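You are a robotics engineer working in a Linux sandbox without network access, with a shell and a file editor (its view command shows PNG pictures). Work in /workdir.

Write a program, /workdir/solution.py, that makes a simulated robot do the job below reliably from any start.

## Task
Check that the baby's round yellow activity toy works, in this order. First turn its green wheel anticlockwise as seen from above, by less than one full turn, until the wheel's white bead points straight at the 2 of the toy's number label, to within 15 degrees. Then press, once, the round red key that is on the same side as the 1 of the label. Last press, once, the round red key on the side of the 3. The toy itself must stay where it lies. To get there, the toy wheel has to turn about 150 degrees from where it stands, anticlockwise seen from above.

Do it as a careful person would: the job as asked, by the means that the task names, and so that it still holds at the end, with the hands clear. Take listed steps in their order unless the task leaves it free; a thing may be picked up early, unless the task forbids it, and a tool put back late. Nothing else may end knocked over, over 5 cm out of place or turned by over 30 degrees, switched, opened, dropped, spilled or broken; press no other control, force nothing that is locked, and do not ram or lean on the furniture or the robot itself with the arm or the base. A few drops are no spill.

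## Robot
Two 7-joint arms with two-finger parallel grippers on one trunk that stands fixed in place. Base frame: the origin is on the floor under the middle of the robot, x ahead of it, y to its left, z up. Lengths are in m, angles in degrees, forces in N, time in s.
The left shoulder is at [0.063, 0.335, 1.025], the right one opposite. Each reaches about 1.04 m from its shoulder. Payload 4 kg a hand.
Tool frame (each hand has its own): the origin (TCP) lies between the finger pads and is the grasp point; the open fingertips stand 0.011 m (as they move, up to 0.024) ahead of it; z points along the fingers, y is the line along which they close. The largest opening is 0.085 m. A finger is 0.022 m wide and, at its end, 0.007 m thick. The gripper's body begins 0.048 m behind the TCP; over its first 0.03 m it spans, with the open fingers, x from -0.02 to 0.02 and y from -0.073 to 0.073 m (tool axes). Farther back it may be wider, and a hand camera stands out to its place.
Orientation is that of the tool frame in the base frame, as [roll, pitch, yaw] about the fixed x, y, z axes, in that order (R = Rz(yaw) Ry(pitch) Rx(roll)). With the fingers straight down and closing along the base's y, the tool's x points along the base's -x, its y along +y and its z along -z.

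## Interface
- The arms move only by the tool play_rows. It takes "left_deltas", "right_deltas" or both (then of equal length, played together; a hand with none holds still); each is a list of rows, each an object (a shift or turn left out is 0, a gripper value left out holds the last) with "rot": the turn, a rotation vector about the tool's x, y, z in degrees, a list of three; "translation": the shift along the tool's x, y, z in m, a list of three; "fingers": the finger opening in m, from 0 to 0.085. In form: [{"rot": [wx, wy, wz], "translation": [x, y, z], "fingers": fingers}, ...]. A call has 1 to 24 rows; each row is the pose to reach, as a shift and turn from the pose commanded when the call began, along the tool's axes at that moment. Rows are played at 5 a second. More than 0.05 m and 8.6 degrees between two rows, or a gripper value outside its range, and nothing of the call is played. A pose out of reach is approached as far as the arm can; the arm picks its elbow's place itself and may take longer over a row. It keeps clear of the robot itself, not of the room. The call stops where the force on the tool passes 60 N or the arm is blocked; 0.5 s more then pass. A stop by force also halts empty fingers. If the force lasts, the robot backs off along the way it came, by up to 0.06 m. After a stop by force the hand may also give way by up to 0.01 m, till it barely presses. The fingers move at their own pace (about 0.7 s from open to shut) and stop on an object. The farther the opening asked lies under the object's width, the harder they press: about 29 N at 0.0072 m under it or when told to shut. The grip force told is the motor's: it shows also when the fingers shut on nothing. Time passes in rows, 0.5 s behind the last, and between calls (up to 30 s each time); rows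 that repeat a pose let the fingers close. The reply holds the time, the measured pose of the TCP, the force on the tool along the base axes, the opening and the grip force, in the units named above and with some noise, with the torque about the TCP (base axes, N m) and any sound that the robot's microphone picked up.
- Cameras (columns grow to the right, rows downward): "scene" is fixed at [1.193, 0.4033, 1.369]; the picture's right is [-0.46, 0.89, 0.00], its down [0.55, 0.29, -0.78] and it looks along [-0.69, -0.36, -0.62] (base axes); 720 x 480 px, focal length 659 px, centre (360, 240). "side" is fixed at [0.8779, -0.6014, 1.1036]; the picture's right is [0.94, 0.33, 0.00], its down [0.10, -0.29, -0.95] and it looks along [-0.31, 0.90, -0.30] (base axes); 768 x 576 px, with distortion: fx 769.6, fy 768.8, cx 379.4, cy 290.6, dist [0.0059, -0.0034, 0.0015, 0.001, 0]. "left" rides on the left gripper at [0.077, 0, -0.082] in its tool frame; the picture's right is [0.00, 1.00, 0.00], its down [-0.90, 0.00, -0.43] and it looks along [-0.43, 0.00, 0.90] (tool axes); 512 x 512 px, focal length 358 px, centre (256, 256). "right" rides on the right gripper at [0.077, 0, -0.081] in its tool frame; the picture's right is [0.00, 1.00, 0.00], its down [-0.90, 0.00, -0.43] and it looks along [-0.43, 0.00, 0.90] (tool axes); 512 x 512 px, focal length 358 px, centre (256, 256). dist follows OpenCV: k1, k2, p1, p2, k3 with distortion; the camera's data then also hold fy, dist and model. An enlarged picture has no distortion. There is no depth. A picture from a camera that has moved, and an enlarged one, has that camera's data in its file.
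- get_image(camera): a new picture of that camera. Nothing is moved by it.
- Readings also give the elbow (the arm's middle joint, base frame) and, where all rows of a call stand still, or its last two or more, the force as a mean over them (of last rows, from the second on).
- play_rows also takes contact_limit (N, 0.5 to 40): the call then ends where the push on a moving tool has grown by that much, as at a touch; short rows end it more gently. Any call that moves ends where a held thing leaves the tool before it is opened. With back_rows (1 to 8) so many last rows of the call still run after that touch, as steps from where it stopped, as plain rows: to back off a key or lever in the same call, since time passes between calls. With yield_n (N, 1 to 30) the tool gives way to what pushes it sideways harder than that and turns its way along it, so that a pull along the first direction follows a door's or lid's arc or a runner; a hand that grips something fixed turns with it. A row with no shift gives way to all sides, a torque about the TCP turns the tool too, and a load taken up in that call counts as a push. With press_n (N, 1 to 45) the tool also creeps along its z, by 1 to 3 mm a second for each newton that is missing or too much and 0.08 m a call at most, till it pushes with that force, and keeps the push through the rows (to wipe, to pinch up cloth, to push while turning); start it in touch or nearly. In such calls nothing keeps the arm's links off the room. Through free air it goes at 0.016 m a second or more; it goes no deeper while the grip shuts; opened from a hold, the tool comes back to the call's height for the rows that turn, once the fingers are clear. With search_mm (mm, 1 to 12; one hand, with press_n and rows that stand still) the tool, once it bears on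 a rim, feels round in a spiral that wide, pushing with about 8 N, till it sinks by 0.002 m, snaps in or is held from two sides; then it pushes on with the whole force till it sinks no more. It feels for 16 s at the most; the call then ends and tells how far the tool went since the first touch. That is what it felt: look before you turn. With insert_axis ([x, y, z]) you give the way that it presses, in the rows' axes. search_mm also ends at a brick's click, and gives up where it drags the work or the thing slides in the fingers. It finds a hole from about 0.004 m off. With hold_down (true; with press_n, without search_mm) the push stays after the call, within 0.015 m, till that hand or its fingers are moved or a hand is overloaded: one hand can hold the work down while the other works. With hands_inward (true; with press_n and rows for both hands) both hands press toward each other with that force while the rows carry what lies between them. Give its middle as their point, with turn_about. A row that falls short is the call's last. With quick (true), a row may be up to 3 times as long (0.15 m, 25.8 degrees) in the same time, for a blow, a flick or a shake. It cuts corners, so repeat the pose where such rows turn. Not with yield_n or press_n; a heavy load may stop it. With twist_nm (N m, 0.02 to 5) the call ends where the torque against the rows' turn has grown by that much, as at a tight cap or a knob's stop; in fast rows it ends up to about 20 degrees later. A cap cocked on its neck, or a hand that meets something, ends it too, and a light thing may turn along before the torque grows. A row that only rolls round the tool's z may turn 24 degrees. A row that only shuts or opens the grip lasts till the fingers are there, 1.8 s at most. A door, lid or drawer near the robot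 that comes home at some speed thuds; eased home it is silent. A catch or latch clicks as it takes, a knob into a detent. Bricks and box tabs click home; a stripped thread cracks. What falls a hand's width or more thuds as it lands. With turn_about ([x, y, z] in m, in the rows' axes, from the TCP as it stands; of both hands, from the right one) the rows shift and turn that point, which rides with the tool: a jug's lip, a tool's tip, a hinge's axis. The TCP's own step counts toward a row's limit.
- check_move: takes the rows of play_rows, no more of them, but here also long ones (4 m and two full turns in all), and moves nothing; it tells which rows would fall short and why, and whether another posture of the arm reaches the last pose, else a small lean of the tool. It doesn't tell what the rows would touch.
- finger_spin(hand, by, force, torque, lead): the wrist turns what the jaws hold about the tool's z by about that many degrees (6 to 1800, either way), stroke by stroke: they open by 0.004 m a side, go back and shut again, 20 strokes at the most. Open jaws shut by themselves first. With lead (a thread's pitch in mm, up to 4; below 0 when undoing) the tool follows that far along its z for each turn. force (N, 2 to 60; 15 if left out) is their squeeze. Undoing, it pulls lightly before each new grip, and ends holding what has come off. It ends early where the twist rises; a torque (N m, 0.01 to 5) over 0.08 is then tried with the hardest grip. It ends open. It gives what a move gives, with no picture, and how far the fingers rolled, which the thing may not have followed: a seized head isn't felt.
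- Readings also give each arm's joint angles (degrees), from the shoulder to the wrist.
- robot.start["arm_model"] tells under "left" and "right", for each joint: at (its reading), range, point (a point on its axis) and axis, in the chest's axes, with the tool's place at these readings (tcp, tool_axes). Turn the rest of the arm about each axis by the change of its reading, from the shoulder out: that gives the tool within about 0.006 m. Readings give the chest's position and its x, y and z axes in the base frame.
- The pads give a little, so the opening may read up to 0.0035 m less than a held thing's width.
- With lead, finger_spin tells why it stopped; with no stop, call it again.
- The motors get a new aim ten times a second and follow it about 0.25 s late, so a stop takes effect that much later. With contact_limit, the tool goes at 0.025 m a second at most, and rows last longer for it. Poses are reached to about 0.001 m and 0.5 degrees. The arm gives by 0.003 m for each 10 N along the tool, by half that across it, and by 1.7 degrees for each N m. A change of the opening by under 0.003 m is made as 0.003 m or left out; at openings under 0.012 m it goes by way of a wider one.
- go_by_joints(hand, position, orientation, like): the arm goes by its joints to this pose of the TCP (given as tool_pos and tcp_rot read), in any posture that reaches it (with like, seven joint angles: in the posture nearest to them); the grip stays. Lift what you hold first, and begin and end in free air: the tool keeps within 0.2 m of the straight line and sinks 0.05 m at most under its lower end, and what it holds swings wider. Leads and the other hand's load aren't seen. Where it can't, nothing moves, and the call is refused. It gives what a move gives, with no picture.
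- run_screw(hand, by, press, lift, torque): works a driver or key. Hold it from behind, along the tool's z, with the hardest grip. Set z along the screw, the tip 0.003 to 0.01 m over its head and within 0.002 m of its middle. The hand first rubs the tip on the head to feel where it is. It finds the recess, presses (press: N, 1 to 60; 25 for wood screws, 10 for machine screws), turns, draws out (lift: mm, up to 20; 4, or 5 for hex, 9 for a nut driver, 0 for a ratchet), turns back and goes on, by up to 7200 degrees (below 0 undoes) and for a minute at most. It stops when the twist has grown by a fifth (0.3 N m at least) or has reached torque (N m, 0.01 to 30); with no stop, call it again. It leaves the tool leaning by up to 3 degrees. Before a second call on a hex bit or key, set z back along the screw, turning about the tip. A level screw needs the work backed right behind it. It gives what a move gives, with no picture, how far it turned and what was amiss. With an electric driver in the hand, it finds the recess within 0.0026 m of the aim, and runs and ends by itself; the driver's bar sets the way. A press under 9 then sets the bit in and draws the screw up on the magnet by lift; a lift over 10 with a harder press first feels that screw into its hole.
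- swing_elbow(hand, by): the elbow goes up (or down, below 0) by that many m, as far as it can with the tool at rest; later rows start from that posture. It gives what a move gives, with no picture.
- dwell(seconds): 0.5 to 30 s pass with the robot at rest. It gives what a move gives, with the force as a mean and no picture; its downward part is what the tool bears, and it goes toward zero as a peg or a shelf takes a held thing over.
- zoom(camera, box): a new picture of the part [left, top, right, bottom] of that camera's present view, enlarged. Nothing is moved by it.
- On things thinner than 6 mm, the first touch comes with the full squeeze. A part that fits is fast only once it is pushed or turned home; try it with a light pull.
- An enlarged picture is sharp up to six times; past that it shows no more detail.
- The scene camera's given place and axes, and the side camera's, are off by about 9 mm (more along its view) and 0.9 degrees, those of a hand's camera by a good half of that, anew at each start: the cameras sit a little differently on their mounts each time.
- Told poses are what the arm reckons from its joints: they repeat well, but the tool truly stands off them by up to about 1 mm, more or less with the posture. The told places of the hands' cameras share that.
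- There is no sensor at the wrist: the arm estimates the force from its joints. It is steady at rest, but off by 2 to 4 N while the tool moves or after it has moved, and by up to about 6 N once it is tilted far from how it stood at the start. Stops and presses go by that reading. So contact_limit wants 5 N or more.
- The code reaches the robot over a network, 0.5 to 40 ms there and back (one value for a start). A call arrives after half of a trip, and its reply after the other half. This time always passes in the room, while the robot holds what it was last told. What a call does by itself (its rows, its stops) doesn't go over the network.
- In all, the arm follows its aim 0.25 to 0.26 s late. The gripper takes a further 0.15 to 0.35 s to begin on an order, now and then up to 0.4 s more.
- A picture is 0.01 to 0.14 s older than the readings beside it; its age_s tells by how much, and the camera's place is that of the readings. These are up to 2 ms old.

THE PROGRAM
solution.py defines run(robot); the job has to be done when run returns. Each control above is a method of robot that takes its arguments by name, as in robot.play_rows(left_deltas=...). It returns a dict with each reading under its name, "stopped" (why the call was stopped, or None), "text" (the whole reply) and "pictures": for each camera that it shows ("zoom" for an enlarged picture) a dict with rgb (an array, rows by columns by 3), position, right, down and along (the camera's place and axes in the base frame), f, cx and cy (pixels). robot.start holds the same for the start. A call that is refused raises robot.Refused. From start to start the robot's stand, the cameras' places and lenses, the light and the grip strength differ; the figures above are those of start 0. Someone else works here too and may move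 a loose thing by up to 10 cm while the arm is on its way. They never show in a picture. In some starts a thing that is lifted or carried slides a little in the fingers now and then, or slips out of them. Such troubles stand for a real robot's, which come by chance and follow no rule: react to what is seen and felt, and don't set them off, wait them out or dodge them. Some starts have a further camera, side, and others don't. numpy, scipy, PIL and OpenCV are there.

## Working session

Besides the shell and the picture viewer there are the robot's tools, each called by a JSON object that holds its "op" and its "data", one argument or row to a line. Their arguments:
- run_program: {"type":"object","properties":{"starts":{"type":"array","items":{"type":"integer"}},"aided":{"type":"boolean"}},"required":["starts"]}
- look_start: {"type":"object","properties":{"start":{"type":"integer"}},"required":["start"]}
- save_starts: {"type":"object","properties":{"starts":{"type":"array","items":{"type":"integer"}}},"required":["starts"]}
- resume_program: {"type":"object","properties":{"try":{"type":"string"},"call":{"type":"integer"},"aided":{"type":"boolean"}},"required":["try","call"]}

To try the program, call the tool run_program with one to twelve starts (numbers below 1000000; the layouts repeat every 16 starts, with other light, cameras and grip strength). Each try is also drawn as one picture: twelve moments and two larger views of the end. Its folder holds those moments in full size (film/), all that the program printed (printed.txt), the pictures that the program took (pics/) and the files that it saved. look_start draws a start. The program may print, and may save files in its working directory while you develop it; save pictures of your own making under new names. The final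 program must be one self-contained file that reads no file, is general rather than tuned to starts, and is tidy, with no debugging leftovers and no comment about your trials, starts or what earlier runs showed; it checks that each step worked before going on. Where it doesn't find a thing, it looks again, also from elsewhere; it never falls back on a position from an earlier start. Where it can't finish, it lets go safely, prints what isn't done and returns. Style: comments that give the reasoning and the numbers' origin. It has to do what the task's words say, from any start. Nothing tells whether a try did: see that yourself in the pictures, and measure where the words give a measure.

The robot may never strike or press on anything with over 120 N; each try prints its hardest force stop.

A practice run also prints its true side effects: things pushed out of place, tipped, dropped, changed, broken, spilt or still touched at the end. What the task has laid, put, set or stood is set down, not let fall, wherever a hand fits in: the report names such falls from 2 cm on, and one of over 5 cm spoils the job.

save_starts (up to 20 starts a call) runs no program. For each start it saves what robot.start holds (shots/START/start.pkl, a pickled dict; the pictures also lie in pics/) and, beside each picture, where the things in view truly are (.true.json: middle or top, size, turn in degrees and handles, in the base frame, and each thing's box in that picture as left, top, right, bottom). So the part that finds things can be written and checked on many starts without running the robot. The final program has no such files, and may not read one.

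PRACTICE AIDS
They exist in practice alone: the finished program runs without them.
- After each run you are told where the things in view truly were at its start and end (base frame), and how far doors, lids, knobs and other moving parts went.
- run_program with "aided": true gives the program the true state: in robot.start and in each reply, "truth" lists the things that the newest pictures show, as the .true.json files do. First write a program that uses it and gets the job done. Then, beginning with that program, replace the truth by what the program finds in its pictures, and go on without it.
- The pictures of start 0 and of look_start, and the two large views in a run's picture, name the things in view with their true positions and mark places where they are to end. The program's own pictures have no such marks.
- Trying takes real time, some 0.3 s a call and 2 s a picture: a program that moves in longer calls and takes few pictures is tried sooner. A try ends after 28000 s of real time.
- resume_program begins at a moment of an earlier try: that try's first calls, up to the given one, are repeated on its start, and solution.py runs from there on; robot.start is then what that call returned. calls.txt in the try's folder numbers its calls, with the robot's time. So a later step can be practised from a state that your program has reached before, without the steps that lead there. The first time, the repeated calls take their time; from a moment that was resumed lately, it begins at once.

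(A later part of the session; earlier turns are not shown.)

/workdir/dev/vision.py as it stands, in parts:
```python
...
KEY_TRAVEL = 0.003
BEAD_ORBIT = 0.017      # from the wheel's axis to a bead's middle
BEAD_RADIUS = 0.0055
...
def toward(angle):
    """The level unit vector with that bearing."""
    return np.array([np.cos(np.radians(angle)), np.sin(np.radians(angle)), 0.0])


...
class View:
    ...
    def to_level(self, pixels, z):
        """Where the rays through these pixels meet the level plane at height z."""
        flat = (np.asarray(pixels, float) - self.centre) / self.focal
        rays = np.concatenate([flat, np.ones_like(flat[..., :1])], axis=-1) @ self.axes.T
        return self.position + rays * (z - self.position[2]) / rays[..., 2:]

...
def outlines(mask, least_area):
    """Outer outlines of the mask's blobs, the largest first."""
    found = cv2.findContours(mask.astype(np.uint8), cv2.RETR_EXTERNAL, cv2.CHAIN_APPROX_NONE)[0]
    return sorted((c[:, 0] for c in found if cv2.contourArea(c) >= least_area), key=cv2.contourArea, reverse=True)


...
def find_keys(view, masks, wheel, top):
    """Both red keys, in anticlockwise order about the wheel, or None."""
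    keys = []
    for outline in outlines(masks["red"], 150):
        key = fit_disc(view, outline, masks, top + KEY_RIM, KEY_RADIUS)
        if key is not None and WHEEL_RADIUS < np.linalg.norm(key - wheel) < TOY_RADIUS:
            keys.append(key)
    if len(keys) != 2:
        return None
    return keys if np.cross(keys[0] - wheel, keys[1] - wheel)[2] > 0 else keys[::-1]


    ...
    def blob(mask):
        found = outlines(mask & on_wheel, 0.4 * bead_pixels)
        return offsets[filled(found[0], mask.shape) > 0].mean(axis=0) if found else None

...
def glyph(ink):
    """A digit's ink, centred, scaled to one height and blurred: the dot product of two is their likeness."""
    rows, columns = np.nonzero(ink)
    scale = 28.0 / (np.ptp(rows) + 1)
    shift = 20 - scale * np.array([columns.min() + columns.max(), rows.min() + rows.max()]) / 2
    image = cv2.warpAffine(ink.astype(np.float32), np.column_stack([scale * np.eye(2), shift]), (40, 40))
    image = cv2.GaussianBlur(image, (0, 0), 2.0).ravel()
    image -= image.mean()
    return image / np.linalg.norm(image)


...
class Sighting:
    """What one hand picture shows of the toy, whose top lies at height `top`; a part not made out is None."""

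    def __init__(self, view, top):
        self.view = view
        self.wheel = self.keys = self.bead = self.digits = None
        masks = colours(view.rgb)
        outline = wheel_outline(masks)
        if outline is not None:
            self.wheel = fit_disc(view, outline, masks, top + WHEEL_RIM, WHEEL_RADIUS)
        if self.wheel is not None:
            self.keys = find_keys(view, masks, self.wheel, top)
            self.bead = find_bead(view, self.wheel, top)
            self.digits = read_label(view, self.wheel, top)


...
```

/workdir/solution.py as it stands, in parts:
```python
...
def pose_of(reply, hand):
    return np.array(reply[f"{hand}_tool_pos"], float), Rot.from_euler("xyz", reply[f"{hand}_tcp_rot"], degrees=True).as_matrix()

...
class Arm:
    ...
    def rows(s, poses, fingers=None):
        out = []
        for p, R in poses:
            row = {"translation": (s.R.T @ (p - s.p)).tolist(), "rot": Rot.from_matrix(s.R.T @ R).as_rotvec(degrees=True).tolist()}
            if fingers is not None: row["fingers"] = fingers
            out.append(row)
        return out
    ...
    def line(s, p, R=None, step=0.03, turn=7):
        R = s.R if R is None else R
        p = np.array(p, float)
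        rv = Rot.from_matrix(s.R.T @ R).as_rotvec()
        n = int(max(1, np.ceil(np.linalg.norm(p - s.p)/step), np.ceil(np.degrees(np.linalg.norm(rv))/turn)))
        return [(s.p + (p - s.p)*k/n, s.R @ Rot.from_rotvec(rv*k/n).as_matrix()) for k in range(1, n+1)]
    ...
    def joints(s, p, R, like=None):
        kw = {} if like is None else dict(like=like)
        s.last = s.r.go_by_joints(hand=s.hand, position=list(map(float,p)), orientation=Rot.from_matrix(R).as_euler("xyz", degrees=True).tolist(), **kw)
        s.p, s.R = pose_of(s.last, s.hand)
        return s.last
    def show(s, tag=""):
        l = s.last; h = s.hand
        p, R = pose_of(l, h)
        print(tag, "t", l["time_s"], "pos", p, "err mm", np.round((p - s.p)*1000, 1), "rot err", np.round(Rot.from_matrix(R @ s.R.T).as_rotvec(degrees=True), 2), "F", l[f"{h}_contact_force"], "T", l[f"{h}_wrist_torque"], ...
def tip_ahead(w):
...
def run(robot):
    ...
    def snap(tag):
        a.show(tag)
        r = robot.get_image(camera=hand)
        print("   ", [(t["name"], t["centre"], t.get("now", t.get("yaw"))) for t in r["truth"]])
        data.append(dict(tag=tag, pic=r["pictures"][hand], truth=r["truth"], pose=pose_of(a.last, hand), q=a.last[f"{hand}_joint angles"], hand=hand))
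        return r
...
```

```bash
cd /workdir; cat > dev/main.py <<'EOF'
"""Check the baby's activity toy: turn its wheel until the white bead points at the 2, then press the
key on the side of the 1, then the key on the side of the 3.

The toy lies too far out for a hand that points straight down, so the hand leans outward, its camera
on top, and works with the lower corners of its fingertips. They pinch the wheel's rim and swing about
the wheel's upright axis, stroke by stroke; shut together, they press the keys. The toy is light and
slides easily, so the hand camera is first calibrated on it and its height is found by touch.

Lengths are in m, angles in degrees, forces in N. A pose is (position, 3 x 3 axes) in the base frame.
"""
import cv2
import numpy as np
from scipy.optimize import least_squares
from scipy.spatial.transform import Rotation

UP = np.array([0.0, 0.0, 1.0])

# The toy's sizes, measured in close pictures and by touch. Heights count from its yellow top.
TOY_RADIUS = 0.088
WHEEL_RADIUS = 0.028
WHEEL_RIM = 0.005       # height of the outline that a camera above sees
BEAD_ORBIT = 0.017      # from the wheel's axis to a bead's middle
BEAD_RADIUS = 0.0055
BEAD_HEIGHT = 0.012
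KEY_RADIUS = 0.011
KEY_RIM = 0.0015        # height of its outline
KEY_TOP = 0.0055
KEY_BOTTOM = 0.0025     # its top when pressed home

# Finger openings.
WIDE = 0.085
AROUND = 0.065          # 4.5 mm clear of the rim on each side, and still 7 mm inside the keys
ON_RIM = 0.057          # what the opening reads with the wheel held
PINCH = 0.052           # 4 mm under the wheel's width: a firm hold, short of the full squeeze

# Heights of the fingertips' lower corners over the toy's top.
HOVER = 0.028           # over the beads (0.018), with a margin for the camera's error in height
GRIP = 0.002            # clear of the top and the label, well down on the rim

# Distances of the hand camera from the wheel.
FAR = 0.30              # the fingers stay 0.15 over the toy, several times the fixed cameras' error
NEAR = 0.19             # the whole toy still shows between the open fingers

STROKE = 52.0           # a wider swing takes the wrist too far from the shoulder
AIM_WITHIN = 4.0        # the task allows 15 degrees
ACCEPT_WITHIN = 10.0


class Trouble(Exception):
    """A step did not go as it should."""


def bearing(v):
    """Direction of a vector seen from above, anticlockwise from the base's x."""
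    return float(np.degrees(np.arctan2(v[1], v[0])))


def toward(angle):
    """The level unit vector with that bearing."""
    return np.array([np.cos(np.radians(angle)), np.sin(np.radians(angle)), 0.0])


def wrap(angle):
    return (angle + 180.0) % 360.0 - 180.0


def level_gap(a, b):
    return float(np.linalg.norm(a[:2] - b[:2]))


# ---------------------------------------------------------------------------------------- seeing

class View:
    """A picture and its pinhole camera. `mount_error` is the shift (m) and turn (rad), in the camera's
    own axes, by which it truly stands off its told place."""

    def __init__(self, picture, mount_error=np.zeros(6)):
        self.picture = picture
        self.rgb = picture["rgb"]
        told = np.column_stack([picture["right"], picture["down"], picture["along"]])
        self.position = picture["position"] + told @ mount_error[:3]
        self.axes = told @ Rotation.from_rotvec(mount_error[3:]).as_matrix()
        self.focal = np.array([picture["f"], picture.get("fy", picture["f"])])
        self.centre = np.array([picture["cx"], picture["cy"]]) - 0.5   # as an array index

    def to_pixels(self, points):
        local = (np.asarray(points) - self.position) @ self.axes
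        return local[..., :2] / local[..., 2:] * self.focal + self.centre

    def to_level(self, pixels, z):
        """Where the rays through these pixels meet the level plane at height z."""
        flat = (np.asarray(pixels, float) - self.centre) / self.focal
        rays = np.concatenate([flat, np.ones_like(flat[..., :1])], axis=-1) @ self.axes.T
        return self.position + rays * (z - self.position[2]) / rays[..., 2:]

    def from_above(self, middle, half_width):
        """The level square round `middle` as from straight above, at 0.4 mm a pixel, and each pixel's place."""
        steps = np.arange(-half_width, half_width, 0.0004)
        across, down = np.meshgrid(steps, steps)
        places = middle + np.stack([across, -down, np.zeros_like(down)], axis=-1)
        pixels = self.to_pixels(places).astype(np.float32)
        return cv2.remap(self.rgb, pixels[..., 0], pixels[..., 1], cv2.INTER_LINEAR), places


def colours(rgb):
    """Masks by hue (0 to 180) and saturation, which shade and exposure leave nearly alone."""
    hue, sat, val = cv2.split(cv2.cvtColor(cv2.GaussianBlur(rgb, (0, 0), 0.7), cv2.COLOR_RGB2HSV))
    lit = val > 30
    return {"green": lit & (sat > 45) & (hue > 42) & (hue < 92),
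            "yellow": lit & (sat > 90) & (hue > 13) & (hue < 36),
            "red": lit & (sat > 90) & ((hue < 10) | (hue > 168)),
            "blue": lit & (sat > 90) & (hue > 98) & (hue < 130),
            "pale": (val > 70) & (sat < 105)}


def outlines(mask, least_area):
    """Outer outlines of the mask's blobs, the largest first."""
    found = cv2.findContours(mask.astype(np.uint8), cv2.RETR_EXTERNAL, cv2.CHAIN_APPROX_NONE)[0]
    return sorted((c[:, 0] for c in found if cv2.contourArea(c) >= least_area), key=cv2.contourArea, reverse=True)


def filled(outline, shape):
    return cv2.fillConvexPoly(np.zeros(shape, np.uint8), cv2.convexHull(outline), 1) > 0


def grown(mask, pixels):
    return cv2.dilate(mask.astype(np.uint8), cv2.getStructuringElement(cv2.MORPH_ELLIPSE, (2 * pixels + 1,) * 2)) > 0


def wheel_outline(masks):
    """The wheel is the green blob that lies within yellow; other green things in the room don't."""
    for outline in outlines(masks["green"], 120):
        disc = filled(outline, masks["green"].shape)
        ring = grown(disc, 3 + int(0.08 * np.sqrt(disc.sum()))) & ~grown(disc, 2)
        if masks["yellow"][ring].mean() > 0.45 and masks["green"][disc].mean() > 0.4:
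            return outline
    return None


def spot_wheel(view):
    """The wheel's rough place from one picture, or None: its known width gives the distance."""
    outline = wheel_outline(colours(view.rgb))
    if outline is None:
        return None
    rays = view.to_level(outline, view.position[2] - 1.0) - view.position
    middle = (rays.min(axis=0) + rays.max(axis=0)) / 2
    width = np.ptp(rays @ toward(bearing(middle) + 90))   # across the view, where the rim's height adds nothing
    return view.position + middle * 2 * WHEEL_RADIUS / width


def fit_disc(view, outline, masks, z, radius):
    """Middle of a level disc, from the part of its outline that borders on yellow (the rest may be the
    edge of a finger in front). None unless most of a circle of about that radius is there."""
    free = grown(masks["yellow"], 3)[outline[:, 1], outline[:, 0]]
    points = view.to_level(outline[free], z)[:, :2]
    if len(points) < 30:
        return None
    fit = least_squares(lambda c: np.linalg.norm(points - c[:2], axis=1) - c[2], [*points.mean(axis=0), radius],
                        loss="cauchy", f_scale=0.0004)
    on_circle = points[np.abs(fit.fun) < 0.0012] - fit.x[:2]
    covered = 15 * len(np.unique(np.degrees(np.arctan2(on_circle[:, 1], on_circle[:, 0])) // 15))
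    if covered < 220 or abs(fit.x[2] - radius) > 0.15 * radius:
        return None
    return np.array([*fit.x[:2], z])


def find_keys(view, masks, wheel, top):
    """Both red keys, in anticlockwise order about the wheel, or None."""
    keys = []
    for outline in outlines(masks["red"], 100):
        key = fit_disc(view, outline, masks, top + KEY_RIM, KEY_RADIUS)
        if key is not None and WHEEL_RADIUS < level_gap(key, wheel) < TOY_RADIUS:
            keys.append(key)
    if len(keys) != 2:
        return None
    return keys if np.cross(keys[0] - wheel, keys[1] - wheel)[2] > 0 else keys[::-1]


def find_bead(view, wheel, top):
    """Bearing of the white bead from the wheel's axis, or None. A highlight on the wheel is white too,
    so the bead is sought where the red and the blue one, a third of a turn each way from it, put it."""
    middle = np.array([*wheel[:2], top + BEAD_HEIGHT])
    patch, places = view.from_above(middle, WHEEL_RADIUS)
    masks = colours(patch)
    offsets = places - middle
    on_wheel = np.linalg.norm(offsets, axis=-1) < BEAD_ORBIT + 1.4 * BEAD_RADIUS
    bead_area = np.pi * (BEAD_RADIUS / level_gap(places[0, 1], places[0, 0])) ** 2

    def bead(mask):
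        found = outlines(mask & on_wheel, 0.4 * bead_area)
        return offsets[filled(found[0], mask.shape)].mean(axis=0) if found else None

    red, blue = bead(masks["red"]), bead(masks["blue"])
    if red is None or blue is None:
        return None
    expected = BEAD_ORBIT * toward(bearing(-red - blue))
    white = bead(masks["pale"] & ~masks["green"] & (np.linalg.norm(offsets - expected, axis=-1) < 1.6 * BEAD_RADIUS))
    if white is None or level_gap(white, expected) > 0.7 * BEAD_RADIUS:
        return None
    # Taken from the three beads' own middle, the bearing is free of parallax.
    return bearing(white - (white + red + blue) / 3)


def glyph(ink):
    """A digit's ink, centred, scaled to one height and blurred: the dot product of two is their likeness."""
    rows, columns = np.nonzero(ink)
    scale = 28.0 / (np.ptp(rows) + 1)
    shift = 20 - scale * np.array([columns.min() + columns.max(), rows.min() + rows.max()]) / 2
    image = cv2.warpAffine(ink.astype(np.float32), np.column_stack([scale * np.eye(2), shift]), (40, 40))
    image = cv2.GaussianBlur(image, (0, 0), 2.0).ravel()
    image -= image.mean()
    return image / np.linalg.norm(image)


def read_label(view, wheel, top):
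    """Places of the digits by their number, {1: ..., 2: ..., 3: ...}, or None where they can't all be read."""
    patch, places = view.from_above(np.array([*wheel[:2], top]), TOY_RADIUS)
    reach = np.linalg.norm(places[..., :2] - wheel[:2], axis=-1)
    paper = colours(patch)["pale"] & (reach > WHEEL_RADIUS + 0.002) & (reach < TOY_RADIUS - 0.008)
    paper = cv2.morphologyEx(paper.astype(np.uint8), cv2.MORPH_OPEN, np.ones((3, 3), np.uint8))
    redness = 1 - patch[..., 1] / np.maximum(patch[..., 0], 1.0)
    models = [glyph(cv2.putText(np.zeros((60, 60), np.uint8), digit, (10, 50), cv2.FONT_HERSHEY_SIMPLEX, 2, 1, 4))
              for digit in "123"]
    for outline in outlines(paper, 4000):   # the label covers about 11000 pixels
        sheet = ~grown(~filled(outline, paper.shape), 3)
        ink = sheet & (redness > np.median(redness[sheet]) + 0.1)
        blobs = outlines(ink, 60)
        if len(blobs) != 3:
            continue
        areas = [filled(blob, ink.shape) for blob in blobs]
        _, (width, height), slant = cv2.minAreaRect(outline)
        slant += 90 * (height > width)
        for turn in (slant, slant + 180):   # the row may run either way
            upright = cv2.getRotationMatrix2D((len(ink) / 2,) * 2, turn, 1.0)
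            order = np.argsort([upright[0, :2] @ blob.mean(axis=0) for blob in blobs])
            digits = [cv2.warpAffine((areas[i] & ink).astype(np.uint8), upright, ink.shape) for i in order]
            # The likeness is about 0.9 for the label upright and 0.4 for it upside down.
            if np.mean([glyph(digit) @ model for digit, model in zip(digits, models)]) > 0.7:
                return {number: places[areas[i]].mean(axis=0) for number, i in enumerate(order, 1)}
    return None


class Sighting:
    """What one hand picture shows of the toy, whose top lies at height `top`; a part not made out is None."""

    def __init__(self, view, top):
        self.view = view
        self.wheel = self.keys = self.bead = self.digits = None
        masks = colours(view.rgb)
        outline = wheel_outline(masks)
        if outline is not None:
            self.wheel = fit_disc(view, outline, masks, top + WHEEL_RIM, WHEEL_RADIUS)
        if self.wheel is not None:
            self.keys = find_keys(view, masks, self.wheel, top)
            self.bead = find_bead(view, self.wheel, top)
            self.digits = read_label(view, self.wheel, top)

    def shows(self, *parts):
        return all(getattr(self, part) is not None for part in ("wheel", *parts))

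    def bead_to_two(self):
        """The angle, anticlockwise, from the white bead to the 2, within half a turn."""
        return wrap(bearing(self.digits[2] - self.wheel) - self.bead)


def fit_mount(sightings):
    """The hand camera's mount error and the height of the toy's top that bring the wheel and the keys of
    all sightings onto the same places, and the worst miss that remains."""
    pixels = [s.view.to_pixels([s.wheel, *s.keys]) for s in sightings]
    heights = np.array([[WHEEL_RIM], [KEY_RIM], [KEY_RIM]])
    mount_spread = np.array([0.005] * 3 + [np.radians(0.5)] * 3)   # as stated for the hand cameras
    place_spread = 0.0003                                          # about half a pixel

    def misses(x):
        places = np.array([View(s.view.picture, x[:6]).to_level(p, x[6] + heights) for s, p in zip(sightings, pixels)])
        return (places - places.mean(axis=0))[..., :2].ravel()

    fit = least_squares(lambda x: np.concatenate([misses(x) / place_spread, x[:6] / mount_spread]),
                        [0.0] * 6 + [sightings[0].wheel[2] - WHEEL_RIM], x_scale=0.01)
    return fit.x[:6], fit.x[6], np.abs(misses(fit.x)).max()


# ---------------------------------------------------------------------------------------- moving

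def leaning(heading, tilt):
    """Tool axes with the fingers `tilt` off straight down toward `heading`, closing level, the camera on top."""
    sin, cos = np.sin(np.radians(tilt)), np.cos(np.radians(tilt))
    x, z = cos * toward(heading) + sin * UP, sin * toward(heading) - cos * UP
    return np.column_stack([x, np.cross(z, x), z])


def corner(opening):
    """Midway between the fingertips' lower corners, in the tool frame. The fingers are 0.022 wide and swing
    on links 0.057 long, so their tips stand 0.011 ahead of the TCP when open and 0.024 when shut."""
    def link_reach(width):
        return np.sqrt(0.057 ** 2 - (width / 2 - 0.005) ** 2)
    shut = (link_reach(opening) - link_reach(WIDE)) / (link_reach(0.0) - link_reach(WIDE))
    return np.array([-0.011, 0.0, 0.011 + 0.013 * shut])


def corner_at(place, axes, opening):
    """The pose that puts those corners at `place`."""
    return place - axes @ corner(opening), axes


class Arm:
    """One arm, moved by poses in the base frame."""

    def __init__(self, robot, hand):
        self.robot, self.hand = robot, hand
        self.note(robot.start)
        self.aim = self.pose
        model = robot.start["arm_model"][hand]
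        joints = np.array(model["point"])
        shoulder, elbow, wrist = joints[[1, 3, 5]]
        self.shoulder = robot.start["chest position"] + shoulder @ np.array(robot.start["chest axes"])
        # 0.02 short of the stretched arm leaves the elbow bent by some 25 degrees.
        self.wrist_reach = np.linalg.norm(elbow - shoulder) + np.linalg.norm(wrist - elbow) - 0.02
        self.hand_length = np.linalg.norm(model["tcp"] - wrist)
        # The camera's mount differs between robots: take it from a picture's data.
        picture, (position, axes) = robot.start["pictures"][hand], self.pose
        self.camera_at, self.camera_along = (picture["position"] - position) @ axes, picture["along"] @ axes

    def note(self, reply):
        self.reply = reply
        self.pose = (np.array(self.reading("tool_pos")),
                     Rotation.from_euler("xyz", self.reading("tcp_rot"), degrees=True).as_matrix())

    def reading(self, name):
        return self.reply[f"{self.hand}_{name}"]

    def corner_height(self):
        position, axes = self.pose
        return (position + axes @ corner(self.reading("opening")))[2]

    def heading_to(self, place):
        return bearing(place - self.shoulder)

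    def reaches(self, pose):
        position, axes = pose
        return np.linalg.norm(position - self.hand_length * axes[:, 2] - self.shoulder) < self.wrist_reach

    def tilt_for(self, place):
        """The least tilt at which a whole stroke about `place` is in reach. From 28 degrees on the camera looks
        outward; past 60 the gripper's body would come down on the toy."""
        for tilt in range(28, 61):
            if self.reaches(corner_at(place, leaning(self.heading_to(place) + STROKE / 2, tilt), ON_RIM)):
                return tilt
        raise Trouble("the toy is out of reach")

    def viewing(self, place, distance, side=0.0):
        """The pose from which the camera sees `place` in the middle, `side` degrees round from the shoulder's line."""
        axes = leaning(self.heading_to(place) + side, self.tilt_for(place))
        return place - axes @ (self.camera_at + distance * self.camera_along), axes

    def play(self, poses, fingers, **limits):
        """Play these poses as rows. Rows count from the pose last commanded, so that is kept as `aim`: where
        the hand bears on something, the arm gives and stands off it."""
        for first in range(0, len(poses), 24):
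            batch, (position, axes) = poses[first:first + 24], self.aim
            rows = [{"translation": ((p - position) @ axes).tolist(),
                     "rot": Rotation.from_matrix(axes.T @ a).as_rotvec(degrees=True).tolist(),
                     **({} if fingers is None else {"fingers": fingers})} for p, a in batch]
            self.note(self.robot.play_rows(**{f"{self.hand}_deltas": rows}, **limits))
            if self.reply["stopped"]:
                self.aim = self.pose
                raise Trouble(f"the {self.hand} arm was stopped: {self.reply['stopped']}")
            self.aim = batch[-1]

    def glide(self, pose, fingers=None, step=0.03, **limits):
        """Take the aim straight to `pose`, by rows of `step` and 7 degrees at most, and let the arm settle."""
        position, axes = self.aim
        shift, turn = pose[0] - position, Rotation.from_matrix(axes.T @ pose[1]).as_rotvec()
        count = int(max(np.linalg.norm(shift) / step, np.degrees(np.linalg.norm(turn)) / 7)) + 1
        path = [(position + shift * part, axes @ Rotation.from_rotvec(turn * part).as_matrix())
                for part in np.arange(1, count + 1) / count]
        self.play(path + [pose], fingers, **limits)

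    def move(self, pose, fingers=None, within=0.004, **options):
        """Go to `pose` through free air, again from the measured pose until it is met `within` that distance."""
        for _ in range(3):
            self.aim = self.pose
            self.glide(pose, fingers, **options)
            miss = np.linalg.norm(self.pose[0] - pose[0])
            askew = np.degrees(Rotation.from_matrix(self.pose[1].T @ pose[1]).magnitude())
            if miss < within and askew < 2.0:
                return
        if miss > 0.004 or askew > 2.0:   # a joint at its end isn't told as a stop
            raise Trouble(f"the {self.hand} arm fell short by {miss:.3f} m and {askew:.0f} degrees")

    def fly(self, pose):
        """Go to a pose high in free air by the joints, ending elbow up with the wrist joints mid-range."""
        position, axes = pose
        outward = np.sign(self.shoulder[1])
        like = [-outward * self.heading_to(position), 50.0, 0.0, 65.0, 0.0, 30.0, 0.0]
        self.note(self.robot.go_by_joints(hand=self.hand, position=position.tolist(), like=like,
                                          orientation=Rotation.from_matrix(axes).as_euler("xyz", degrees=True).tolist()))
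        self.aim = self.pose
        if self.reply["stopped"]:
            raise Trouble(f"the {self.hand} arm was stopped: {self.reply['stopped']}")

    def set_fingers(self, opening):
        """Three rows, with the half second behind them, cover the gripper's delay and a short way."""
        self.play([self.aim] * 3, opening)

    def rise(self, by):
        self.glide((self.pose[0] + by * UP, self.aim[1]), step=0.015)

    def picture(self):
        return self.robot.get_image(camera=self.hand)["pictures"][self.hand]


# ---------------------------------------------------------------------------------------- the job

class Job:
    def __init__(self, robot):
        self.robot = robot
        self.arm = None
        self.mount_error = np.zeros(6)
        self.wheel = None       # where the wheel was last seen
        self.top = None         # height of the toy's top
        self.to_turn = None     # how far the wheel has yet to go, anticlockwise
        self.pressed = set()    # digits whose key has been pushed: never a second time
        # The hands start clear of everything on the counter; no search goes lower.
        self.safe_height = min(robot.start[f"{hand}_tool_pos"][2] for hand in ("left", "right"))

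    # Finding the toy.

    def guesses(self):
        """Where to look with the hand: where the fixed cameras see the wheel now, then all over the counter in reach."""
        for camera in ("scene", "side"):
            if camera in self.robot.start["pictures"]:
                place = spot_wheel(View(self.robot.get_image(camera=camera)["pictures"][camera]))
                if place is not None:
                    yield place
        for x, y in ((0.82, 0.0), (0.78, 0.2), (0.78, -0.2), (0.92, 0.0)):
            yield np.array([x, y, self.safe_height - 0.18])

    def choose_arm(self, place):
        """Work with the arm on the toy's side, and take the other hand out of the wrist's swing."""
        self.arm, idle = sorted((Arm(self.robot, hand) for hand in ("left", "right")),
                                key=lambda arm: level_gap(arm.shoulder, place))
        position, axes = idle.pose
        idle.glide((np.array([position[0] - 0.03, idle.shoulder[1], position[2]]), axes))

    def overview(self, place):
        position, axes = self.arm.viewing(place, FAR)
        return np.array([*position[:2], max(position[2], self.safe_height)]), axes

    def find_toy(self):
        """Bring the hand camera high over the toy; gives a sighting of its wheel and keys."""
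        for place in self.guesses():
            if self.arm is None:
                self.choose_arm(place)
            try:
                self.arm.fly(self.overview(place))
                for _ in range(3):   # seen partly or far off the middle, it is looked at again from over it
                    view = View(self.arm.picture(), self.mount_error)
                    seen = spot_wheel(view)
                    if seen is None:
                        break
                    sighting = Sighting(view, seen[2] - WHEEL_RIM)
                    if sighting.shows("keys") and level_gap(seen, place) < 0.06:
                        self.wheel = sighting.wheel
                        return sighting
                    place = seen
                    self.arm.move(self.overview(place), WIDE)
            except (Trouble, self.robot.Refused) as why:
                print(f"Looking elsewhere: {why}")
        raise Trouble("the toy was not found")

    def sight(self):
        return Sighting(View(self.arm.picture(), self.mount_error), self.top)

    def look(self, *parts, sides=(0.0, 20.0, -20.0)):
        """A sighting of the wheel and those parts; glare or a finger in the way is met by another viewpoint."""
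        for distance in (NEAR, (NEAR + FAR) / 2):
            for side in sides:
                self.arm.move(self.arm.viewing(self.wheel, distance, side), WIDE)
                sighting = self.sight()
                if sighting.shows():
                    self.wheel = sighting.wheel
                if sighting.shows(*parts):
                    return sighting
        raise Trouble(f"the toy's wheel, {' and '.join(parts)} could not all be made out")

    def calibrate(self):
        """The camera sits some 5 mm off its told place, and a grip that far off would shove the toy. Seen
        from two sides the toy seems to circle by that error, which gives it; the high view gives the scale."""
        sightings = [self.find_toy()]
        self.top = self.wheel[2] - WHEEL_RIM
        sightings += [self.look("keys", sides=(side, 0.7 * side)) for side in (-35.0, 35.0)]
        mount_error, top, miss = fit_mount(sightings)
        if miss > 0.0015 or np.abs(mount_error[:3]).max() > 0.025:   # else five times the stated error
            raise Trouble("the views of the toy disagree")
        self.mount_error, self.top = mount_error, top
        self.wheel = Sighting(View(sightings[-1].view.picture, mount_error), top).wheel
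        if self.wheel is None:
            raise Trouble("the wheel's size doesn't fit the views")

    def over_toy(self, place, height):
        return np.array([*place[:2], self.top + height])

    def confirm_unmoved(self, wheel):
        """Last look before the fingers go down: the wheel must still be where the move was planned for."""
        sighting = self.sight()
        if not sighting.shows() or level_gap(sighting.wheel, wheel) > 0.004:
            raise Trouble("the toy is not where it was seen")
        return sighting

    def feel_top(self):
        """The views leave the height open by about 0.01. So lower the fingers on both sides of the wheel until
        they stop following; the arm gives about 1 mm a newton out here, which makes that a touch of some 5 N."""
        arm, step = self.arm, 0.003
        axes = leaning(arm.heading_to(self.wheel), arm.tilt_for(self.wheel))
        arm.move(corner_at(self.over_toy(self.wheel, HOVER), axes, AROUND), AROUND)
        sighting = self.confirm_unmoved(self.wheel)
        arm.move(corner_at(self.over_toy(sighting.wheel, 0.018), axes, AROUND), within=0.001, step=0.01, contact_limit=10)
        free_force = arm.reading("contact_force")[2]
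        while arm.corner_height() > self.top - 0.02:
            before = arm.corner_height()
            arm.glide((arm.aim[0] - step * UP, axes))
            if before - arm.corner_height() < step / 3 and arm.reading("contact_force")[2] - free_force > 1.5:
                break
        else:
            raise Trouble("the toy's top was not felt")
        error = arm.corner_height() + 0.0004 - self.top   # the fingers give that much under the touch
        arm.rise(HOVER)
        self.top += error
        self.wheel = sighting.wheel + error * UP
        self.mount_error[:3] += error * UP @ sighting.view.axes

    def prepare(self):
        self.calibrate()
        self.feel_top()

    # Turning the wheel.

    def measure_turn(self):
        """Update what is left to turn: at first the whole anticlockwise way, later the reading nearest to the reckoning."""
        angle = self.look("bead", "digits").bead_to_two()
        self.to_turn = angle % 360.0 if self.to_turn is None else self.to_turn + wrap(angle - self.to_turn)

    def stroke(self, axis, angle):
        """Pinch the rim, swing by `angle` about the upright through `axis`, let go and lift."""
        arm = self.arm
        first, tilt = arm.heading_to(axis) - angle / 2, arm.tilt_for(axis)

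        def at(height, turned=0.0):
            return corner_at(self.over_toy(axis, height), leaning(first + turned, tilt), ON_RIM)

        arm.move(at(HOVER), AROUND)
        self.confirm_unmoved(axis)
        arm.move(at(GRIP), within=0.0007, step=0.008, contact_limit=10)
        arm.set_fingers(PINCH)
        if abs(arm.reading("opening") - ON_RIM) > 0.004 or arm.reading("grasp_force") < 8:
            raise Trouble("the fingers did not take the wheel's rim")
        # Aiming 1.5 mm lower keeps the toy on the counter, whose friction holds it while the wheel turns.
        turns = np.linspace(0.0, angle, int(abs(angle) / 4) + 2)
        arm.play([at(GRIP - 0.0015, turned) for turned in [*turns, angle]], PINCH)
        self.to_turn -= angle
        arm.set_fingers(AROUND)
        arm.move(at(HOVER, angle), step=0.01)

    def turn_wheel(self):
        self.measure_turn()
        axis = self.wheel
        for _ in range(int(self.to_turn / STROKE) + 4):
            # A little past the 2 is left so: the wheel is to go anticlockwise.
            if -ACCEPT_WITHIN < self.to_turn < AIM_WITHIN:
                return
            # Each grip centres the wheel on the hand's axis. Keeping that axis keeps what little error it has
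            # from adding up, stroke by stroke, to a shift of the toy.
            if level_gap(self.wheel, axis) > 0.003:
                axis = self.wheel
            self.stroke(axis, self.to_turn / np.ceil(abs(self.to_turn) / STROKE))
            self.measure_turn()
        if abs(self.to_turn) > ACCEPT_WITHIN:
            raise Trouble(f"the wheel did not follow; it is {self.to_turn:.0f} degrees short")

    # Pressing the keys.

    def push_key(self, key, axes):
        """Push straight down until the key has clicked and is home, and no harder: more force drags the toy."""
        arm, clicked = self.arm, False
        # A key of 3 to 4 N goes through its click in one smooth move with an aim 3 mm under its end.
        aim = KEY_BOTTOM - 0.003
        while arm.reading("contact_force")[2] < 45 and aim > -0.05:   # no key takes more than 40 N
            clicked_before = clicked
            arm.glide(corner_at(self.over_toy(key, aim), axes, 0.0), step=0.002)
            clicked = clicked or "click" in arm.reply["text"]
            left = arm.corner_height() - self.top - KEY_BOTTOM
            if clicked_before or (clicked and left < 0.0005) or left < -0.002:
                break
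            aim -= 0.002
        return clicked

    def press_key(self, digit):
        arm = self.arm
        if digit in self.pressed:
            raise Trouble("the key was pushed, but no click was heard")
        sighting = self.look("keys", "digits")
        side = sighting.digits[digit] - sighting.digits[2]
        key = max(sighting.keys, key=lambda k: k @ side)
        axes = leaning(arm.heading_to(key), arm.tilt_for(self.wheel))
        above = corner_at(self.over_toy(key, HOVER + 0.005), axes, 0.0)
        arm.move(above, 0.0)
        arm.set_fingers(0.0)
        self.confirm_unmoved(sighting.wheel)
        arm.move(corner_at(self.over_toy(key, KEY_TOP + 0.005), axes, 0.0), within=0.001, step=0.01)
        self.pressed.add(digit)
        clicked = self.push_key(key, axes)
        arm.glide(above, step=0.01)
        if not clicked:
            if level_gap(self.look().wheel, sighting.wheel) > 2 * KEY_RADIUS:
                self.pressed.remove(digit)   # the toy had been moved: the push can't have met this key
            raise Trouble("the key did not click")

    # The whole.

    def let_go(self):
        """Free the wheel if it is held, and rise straight up, clear of the toy."""
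        arm = self.arm
        if arm is not None and arm.pose[0][2] < self.safe_height - 0.02:
            if 0.01 < arm.reading("opening") < AROUND - 0.003:
                arm.set_fingers(AROUND)
            arm.rise(0.04)
            position, axes = arm.pose
            # Higher up the wrist needs to come nearer the shoulder.
            arm.glide((position + 0.08 * UP - 0.05 * toward(arm.heading_to(position)), axes), WIDE)

    def attempt(self, step, *arguments):
        """Do a step; after trouble, let go, find the toy afresh and try again. Gives the last trouble, or None."""
        trouble = None
        for _ in range(3):
            try:
                if trouble is not None:
                    print(f"Trying again: {trouble}")
                    self.let_go()
                    if step != self.prepare:
                        self.prepare()
                step(*arguments)
                return None
            except (Trouble, self.robot.Refused) as why:
                trouble = why
        return trouble

    def check_wheel(self):
        self.measure_turn()
        if abs(self.to_turn) > 15.0:
            raise Trouble(f"the white bead ends {self.to_turn:.0f} degrees off the 2")


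def run(robot):
    job = Job(robot)
    steps = [("find the toy", job.prepare),
             ("turn the wheel", job.turn_wheel),
             ("press the key by the 1", job.press_key, 1),
             ("press the key by the 3", job.press_key, 3),
             ("check the wheel", job.check_wheel)]
    for number, (_, *step) in enumerate(steps):
        trouble = job.attempt(*step)
        if trouble is not None:
            print(f"Stopped: {trouble}. Not done: {', '.join(name for name, *_ in steps[number:])}.")
            break
    else:
        print(f"Done: the white bead is {abs(job.to_turn):.1f} degrees off the 2, and each key clicked.")
    try:
        job.let_go()
    except (Trouble, robot.Refused) as why:
        print(f"The hand did not get fully clear: {why}")
EOF
cat > dev/dbg.py <<'EOF'


# ---- development wrapper
_run = run
def run(robot):
    import pickle
    log = open("log.txt", "w"); pics = []
    class Spy:
        start = robot.start; Refused = robot.Refused
        def __getattr__(s, name):
            def call(**kw):
                r = getattr(robot, name)(**kw)
                if name == "get_image":
                    pics.append(r["pictures"][kw["camera"]])
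                    print("  pic", len(pics)-1, kw["camera"], [(t["name"][:5], t["centre"], t.get("now", t.get("yaw"))) for t in r.get("truth", [])], file=log)
                else:
                    h = kw.get("hand") or [k[:-7] for k in kw if k.endswith("_deltas")][0]
                    rows = kw.get(h + "_deltas", [{}])
                    print(name[:4], h[0], len(rows), r["time_s"], r[h+"_tool_pos"], "F", r[h+"_contact_force"], "op", r[h+"_opening"], r[h+"_grasp_force"], "q", [round(x) for x in r[h+"_joint angles"]], r["stopped"] or "", r.get("heard", ""), file=log)
                log.flush()
                return r
            return call
    for name in ("calibrate", "feel_top", "measure_turn", "stroke", "push_key"):
        def wrapit(f, name=name):
            def g(self, *a):
                print(">", name, file=log)
                out = f(self, *a)
                print("<", name, "wheel", np.round(self.wheel, 4), "top %.4f" % self.top, "to_turn", self.to_turn, "corner %.4f" % self.arm.corner_height(), np.round(self.mount_error*1000, 1) if name in ("calibrate", "feel_top") else "", file=log)
                return out
            return g
        setattr(Job, name, wrapit(getattr(Job, name)))
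    try:
        _run(Spy())
    finally:
        log.close(); pickle.dump(pics, open("pics.pkl", "wb"))
EOF
cat dev/main.py dev/dbg.py > solution.py; python3 -c "import solution"
```

```text
(no output)
```

{"op": "run_program", "data": {
  "starts": [13,14],
  "aided": true
}}

```text
start 13: the program ran to its end; ended at 93 s after 74 calls; force stops 0; side effects: none; picture: runs/006_start13/film.png
truly, at the start (base frame, m): toy wheel middle [0.868, 0.0, 0.759], turned to 60.0 degrees (shut 0.0, open 180.0); left toy key middle [0.832, 0.045, 0.754], slid to -0.0 (shut 0.0, open 0.003); right toy key middle [0.832, -0.045, 0.754], slid to -0.0 (shut 0.0, open 0.003); baby activity toy middle [0.87, 0.0, 0.736], turned -90.0 degrees
truly, at the end (base frame, m): toy wheel middle [0.868, -0.001, 0.759], turned to 214.4 degrees (shut 0.0, open 180.0); left toy key middle [0.834, 0.045, 0.754], slid to -0.0 (shut 0.0, open 0.003); right toy key middle [0.83, -0.045, 0.754], slid to -0.0 (shut 0.0, open 0.003); baby activity toy middle [0.87, -0.001, 0.737], turned -93.0 degrees
truly, parts that move: toy wheel turns from 0 (shut) to 180 (open) degrees: 60 at the start, 59.3 to 214.4 on the way, 214.4 at the end; left toy key slides from 0 (shut) to 3 (open) mm: -0 at the start, -0 to 3 on the way, -0 at the end; right toy key slides from 0 (shut) to 3 (open) mm: -0 at the start, -0 to 3 on the way, -0 at the end
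Done: the white bead is 0.8 degrees off the 2, and each key clicked.

start 14: the program ran to its end; ended at 90 s after 73 calls; force stops 0; side effects: none; picture: runs/006_start14/film.png
truly, at the start (base frame, m): toy wheel middle [0.868, 0.0, 0.759], turned to 60.0 degrees (shut 0.0, open 180.0); left toy key middle [0.832, 0.045, 0.754], slid to -0.0 (shut 0.0, open 0.003); right toy key middle [0.832, -0.045, 0.754], slid to -0.0 (shut 0.0, open 0.003); baby activity toy middle [0.87, 0.0, 0.736], turned -90.0 degrees
truly, at the end (base frame, m): toy wheel middle [0.866, 0.002, 0.759], turned to 213.0 degrees (shut 0.0, open 180.0); left toy key middle [0.831, 0.048, 0.754], slid to -0.0 (shut 0.0, open 0.003); right toy key middle [0.829, -0.042, 0.754], slid to -0.0 (shut 0.0, open 0.003); baby activity toy middle [0.868, 0.002, 0.737], turned -91.0 degrees
truly, parts that move: toy wheel turns from 0 (shut) to 180 (open) degrees: 60 at the start, 60 to 213.4 on the way, 213 at the end; left toy key slides from 0 (shut) to 3 (open) mm: -0 at the start, -0 to 1.8 on the way, -0 at the end; right toy key slides from 0 (shut) to 3 (open) mm: -0 at the start, -0 to 3 on the way, -0 at the end
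Done: the white bead is 0.1 degrees off the 2, and each key clicked.
```

```bash
cd /workdir; cat > dev/lg.sh <<'EOF'
#!/bin/bash
sed -e "s/('toy w', /W/; s/('left ', /L/; s/('right', /R/; s/('baby ', /T/; s/, /,/g" $1/log.txt
EOF
chmod +x dev/lg.sh; dev/lg.sh runs/006_start14 | cut -c1-150 | sed -n '1,200p' | awk 'NR<=44 || NR>=62'
```

```text
> calibrate
  pic 0 scene [W[0.868,0.0,0.759],60.0),L[0.832,0.045,0.754],-0.0),R[0.832,-0.045,0.754],-0.0),T[0.87,0.0,0.736],-90.0)]
play l 5 1.6 [0.4604,0.3347,1.0313] F [-1.1,0.3,-1.1] op 0.0853 0.0 q [-42,23,-58,92,20,76,161]  
go_b r 1 9.4 [0.8034,-0.0329,0.9428] F [0.4,0.4,0.2] op 0.0853 0.0 q [21,51,-2,56,1,40,0]  
  pic 1 right [W[0.868,0.0,0.759],60.0),L[0.832,0.045,0.754],-0.0),R[0.832,-0.045,0.754],-0.0),T[0.87,0.0,0.736],-90.0)]
play r 6 11.1 [0.8215,0.0122,0.8315] F [-1.1,1.3,1.2] op 0.0853 0.0 q [40,71,26,37,3,49,-50]  
  pic 2 right [W[0.868,0.0,0.759],60.0),L[0.832,0.045,0.754],-0.0),R[0.832,-0.045,0.754],-0.0),T[0.87,0.0,0.736],-90.0)]
play r 12 14.1 [0.8401,-0.0384,0.8332] F [0.6,1.3,0.8] op 0.0853 0.0 q [3,73,-33,36,6,49,48]  
  pic 3 right [W[0.868,0.0,0.759],60.0),L[0.832,0.045,0.754],-0.0),R[0.832,-0.045,0.754],-0.0),T[0.87,0.0,0.736],-90.0)]
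< calibrate wheel [0.8698 0.0012 0.758 ] top 0.7530 to_turn None corner 0.8179 [-1.8 -2.5  0.3  2.2  8.1  0.9]
> feel_top
play r 7 16.1 [0.868,0.0003,0.8014] F [0.0,0.5,1.0] op 0.0652 0.1 q [21,70,-4,42,6,31,-2]  
  pic 4 right [W[0.868,0.0,0.759],60.0),L[0.832,0.045,0.754],-0.0),R[0.832,-0.045,0.754],-0.0),T[0.87,0.0,0.736],-90.0)]
play r 2 17.2 [0.8674,0.0009,0.7912] F [-0.2,0.2,1.2] op 0.0652 0.1 q [21,71,-4,42,6,30,-3]  
play r 2 18.1 [0.8679,0.0009,0.7879] F [-0.2,0.4,1.5] op 0.0652 0.1 q [21,71,-4,42,6,30,-3]  
play r 2 19.0 [0.8676,0.0008,0.7849] F [0.0,0.0,1.1] op 0.0652 0.1 q [21,72,-4,42,6,30,-3]  
play r 2 19.9 [0.8675,0.001,0.7819] F [0.0,-0.1,0.4] op 0.0652 0.0 q [21,72,-4,42,6,29,-3]  
play r 2 20.8 [0.8678,0.001,0.7787] F [-0.3,-0.3,0.3] op 0.0652 0.1 q [21,72,-4,42,6,29,-3]  
play r 2 21.7 [0.8678,0.0007,0.7759] F [-0.8,0.4,0.5] op 0.0652 0.1 q [21,72,-4,42,6,29,-3]  
play r 2 22.6 [0.868,0.0009,0.7737] F [-1.4,0.6,0.9] op 0.0652 0.0 q [21,73,-4,42,6,28,-3]  
play r 2 23.5 [0.8682,0.0011,0.7736] F [-2.3,0.1,3.7] op 0.0652 0.6 q [21,73,-4,42,6,28,-3]  
play r 4 24.8 [0.8676,0.001,0.8016] F [-0.1,0.7,0.7] op 0.0652 0.1 q [21,70,-4,42,6,31,-2]  
< feel_top wheel [0.8696 0.0015 0.7584] top 0.7534 to_turn None corner 0.7810 [-1.8 -2.6 -0.1  2.2  8.1  0.9]
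> measure_turn
play r 3 25.9 [0.8237,-0.0164,0.8335] F [0.2,1.2,1.6] op 0.0853 0.1 q [20,60,-4,59,6,24,-4]  
  pic 5 right [W[0.868,0.0,0.759],60.0),L[0.832,0.045,0.754],-0.0),R[0.832,-0.045,0.754],-0.0),T[0.87,0.0,0.737],-90.0)]
< measure_turn wheel [0.8701 0.0011 0.7584] top 0.7534 to_turn 153.46925057852752 corner 0.8182 
> stroke
play r 5 27.5 [0.8677,0.0016,0.8032] F [-1.3,0.8,2.2] op 0.0652 0.0 q [33,75,19,31,4,44,-38]  
  pic 6 right [W[0.868,0.0,0.759],60.0),L[0.832,0.045,0.754],-0.0),R[0.832,-0.045,0.754],-0.0),T[0.87,0.0,0.737],-90.0)]
play r 5 29.3 [0.867,0.0011,0.7788] F [-0.5,0.6,1.4] op 0.0652 0.2 q [33,77,19,32,4,41,-39]  
play r 2 30.2 [0.8668,0.0014,0.776] F [-0.8,0.8,1.6] op 0.0652 0.0 q [33,77,19,31,3,42,-39]  
play r 2 31.1 [0.8675,0.0008,0.7782] F [-0.8,0.8,1.1] op 0.0652 0.1 q [33,77,20,32,4,42,-39]  
play r 3 32.6 [0.8675,0.0005,0.7782] F [-0.4,0.7,1.2] op 0.0569 16.5 q [33,77,20,32,4,42,-39]  
play r 15 36.1 [0.8687,-0.0015,0.7777] F [-1.9,0.5,2.9] op 0.0569 16.3 q [10,79,-25,31,4,41,37]  
play r 3 37.6 [0.8688,-0.0014,0.7767] F [-0.6,-0.2,-0.3] op 0.0652 0.0 q [10,79,-25,30,4,42,37]  
play r 4 38.9 [0.8678,-0.001,0.8034] F [1.1,0.0,1.3] op 0.0648 0.0 q [10,77,-25,30,3,44,37]  
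< stroke wheel [0.8701 0.0011 0.7584] top 0.7534 to_turn 102.31283371901836 corner 0.7827 
> measure_turn
play r 5 40.4 [0.8234,-0.0171,0.8341] F [-0.5,-0.1,0.4] op 0.085 0.2 q [21,60,-2,59,3,24,-2]  
  pic 7 right [W[0.869,-0.001,0.759],111.3),L[0.833,0.044,0.754],-0.0),R[0.834,-0.046,0.754],-0.0),T[0.871,-0.001,0.737],-90.0)]
< measure_turn wheel [8.702e-01 4.000e-04 7.584e-01] top 0.7534 to_turn 101.89744061198593 corner 0.8187 
> stroke
play r 5 42.0 [0.8675,0.0022,0.8028] F [0.0,1.3,1.7] op 0.0648 0.0 q [34,75,22,32,0,43,-37]  
play r 2 59.2 [0.8667,0.0006,0.7769] F [-0.9,0.0,1.8] op 0.0648 0.0 q [34,76,22,34,-2,39,-34]  
play r 3 60.7 [0.8665,0.0013,0.7769] F [-0.5,0.4,2.4] op 0.0572 18.4 q [34,76,22,33,-2,40,-34]  
play r 14 64.0 [0.8674,-0.0005,0.7769] F [-0.1,1.6,3.4] op 0.0569 18.2 q [12,77,-20,33,-1,39,36]  
play r 3 65.5 [0.8671,-0.0015,0.7743] F [0.1,0.7,0.2] op 0.0652 0.1 q [11,77,-20,33,-2,39,37]  
play r 4 66.8 [0.8686,-0.0007,0.8044] F [0.2,1.2,-0.2] op 0.0652 0.1 q [12,76,-20,31,-2,43,36]  
< stroke wheel [0.8724 0.0029 0.7584] top 0.7534 to_turn 0.0 corner 0.7838 
> measure_turn
play r 5 68.3 [0.8252,-0.0151,0.8333] F [-0.7,0.5,1.1] op 0.0853 0.0 q [23,60,1,60,-2,22,2]  
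  pic 11 right [W[0.868,0.003,0.759],213.0),L[0.833,0.049,0.754],-0.0),R[0.831,-0.041,0.754],-0.0),T[0.87,0.003,0.737],-91.0)]
< measure_turn wheel [0.8691 0.0052 0.7584] top 0.7534 to_turn 0.5050410234724154 corner 0.8180 
play r 2 69.3 [0.823,-0.013,0.8341] F [0.4,0.0,1.3] op 0.0853 0.0 q [23,60,1,59,-2,24,2]  
  pic 12 right [W[0.868,0.003,0.759],213.0),L[0.833,0.049,0.754],-0.0),R[0.831,-0.041,0.754],-0.0),T[0.87,0.003,0.737],-91.0)]
play r 4 71.1 [0.8297,0.0475,0.8118] F [-0.7,1.0,0.1] op 0.0 25.1 q [26,67,1,48,-2,28,1]  
play r 3 72.2 [0.8296,0.0474,0.8117] F [-0.8,1.0,0.1] op 0.0 25.6 q [26,67,1,48,-2,28,1]  
  pic 13 right [W[0.868,0.003,0.759],213.0),L[0.833,0.049,0.754],-0.0),R[0.831,-0.041,0.754],-0.0),T[0.87,0.003,0.737],-91.0)]
play r 4 73.6 [0.8311,0.0471,0.7893] F [-0.3,1.2,1.1] op 0.0 25.1 q [26,69,0,48,-2,26,2]  
> push_key
play r 7 75.5 [0.8316,0.0473,0.7816] F [-0.2,0.7,4.8] op 0.0 32.5 q [26,69,0,48,-2,25,2]  click
< push_key wheel [0.8704 0.0037 0.7584] top 0.7534 to_turn 0.5050410234724154 corner 0.7558 
play r 5 77.0 [0.8311,0.047,0.8127] F [0.7,0.3,0.7] op 0.0 24.7 q [26,67,0,48,-2,28,2]  
play r 4 78.5 [0.8233,-0.0141,0.8336] F [-0.2,0.2,0.7] op 0.0853 0.0 q [23,60,1,59,-2,24,2]  
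  pic 14 right [W[0.867,0.003,0.759],213.0),L[0.832,0.049,0.754],-0.0),R[0.831,-0.041,0.754],-0.0),T[0.869,0.003,0.737],-91.0)]
play r 3 80.1 [0.8276,-0.0415,0.8125] F [0.0,0.4,0.5] op 0.0 30.7 q [21,61,1,62,-2,20,2]  
play r 3 81.2 [0.8276,-0.0415,0.8125] F [0.0,0.4,0.5] op 0.0 30.8 q [21,61,1,62,-2,20,2]  
  pic 15 right [W[0.867,0.003,0.759],213.0),L[0.832,0.049,0.754],-0.0),R[0.831,-0.041,0.754],-0.0),T[0.869,0.003,0.737],-91.0)]
play r 4 82.6 [0.8267,-0.0418,0.7897] F [-0.3,0.5,1.2] op 0.0 30.3 q [21,63,1,62,-2,18,2]  
> push_key
play r 7 84.5 [0.827,-0.0421,0.7809] F [-0.7,0.6,5.5] op 0.0 32.8 q [21,64,1,62,-2,17,2]  click
< push_key wheel [0.8692 0.0045 0.7584] top 0.7534 to_turn 0.5050410234724154 corner 0.7551 
play r 5 86.0 [0.8264,-0.0422,0.8118] F [-0.2,0.0,1.4] op 0.0 30.6 q [21,61,1,62,-2,20,2]  
> measure_turn
play r 3 87.2 [0.8237,-0.0134,0.8347] F [0.8,0.9,1.1] op 0.0853 0.0 q [22,60,0,58,-2,25,2]  
  pic 16 right [W[0.866,0.002,0.759],213.0),L[0.831,0.048,0.754],-0.0),R[0.829,-0.042,0.754],-0.0),T[0.868,0.002,0.737],-91.0)]
< measure_turn wheel [0.8679 0.0031 0.7584] top 0.7534 to_turn 0.14380256876941644 corner 0.8194 
play r 4 88.6 [0.8234,-0.0134,0.8752] F [-0.1,1.0,-0.2] op 0.0853 0.2 q [22,58,0,56,-2,30,2]  
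play r 5 90.1 [0.7782,-0.0329,0.9559] F [1.1,0.6,0.5] op 0.0853 0.1 q [22,46,0,66,-2,32,2]  
```

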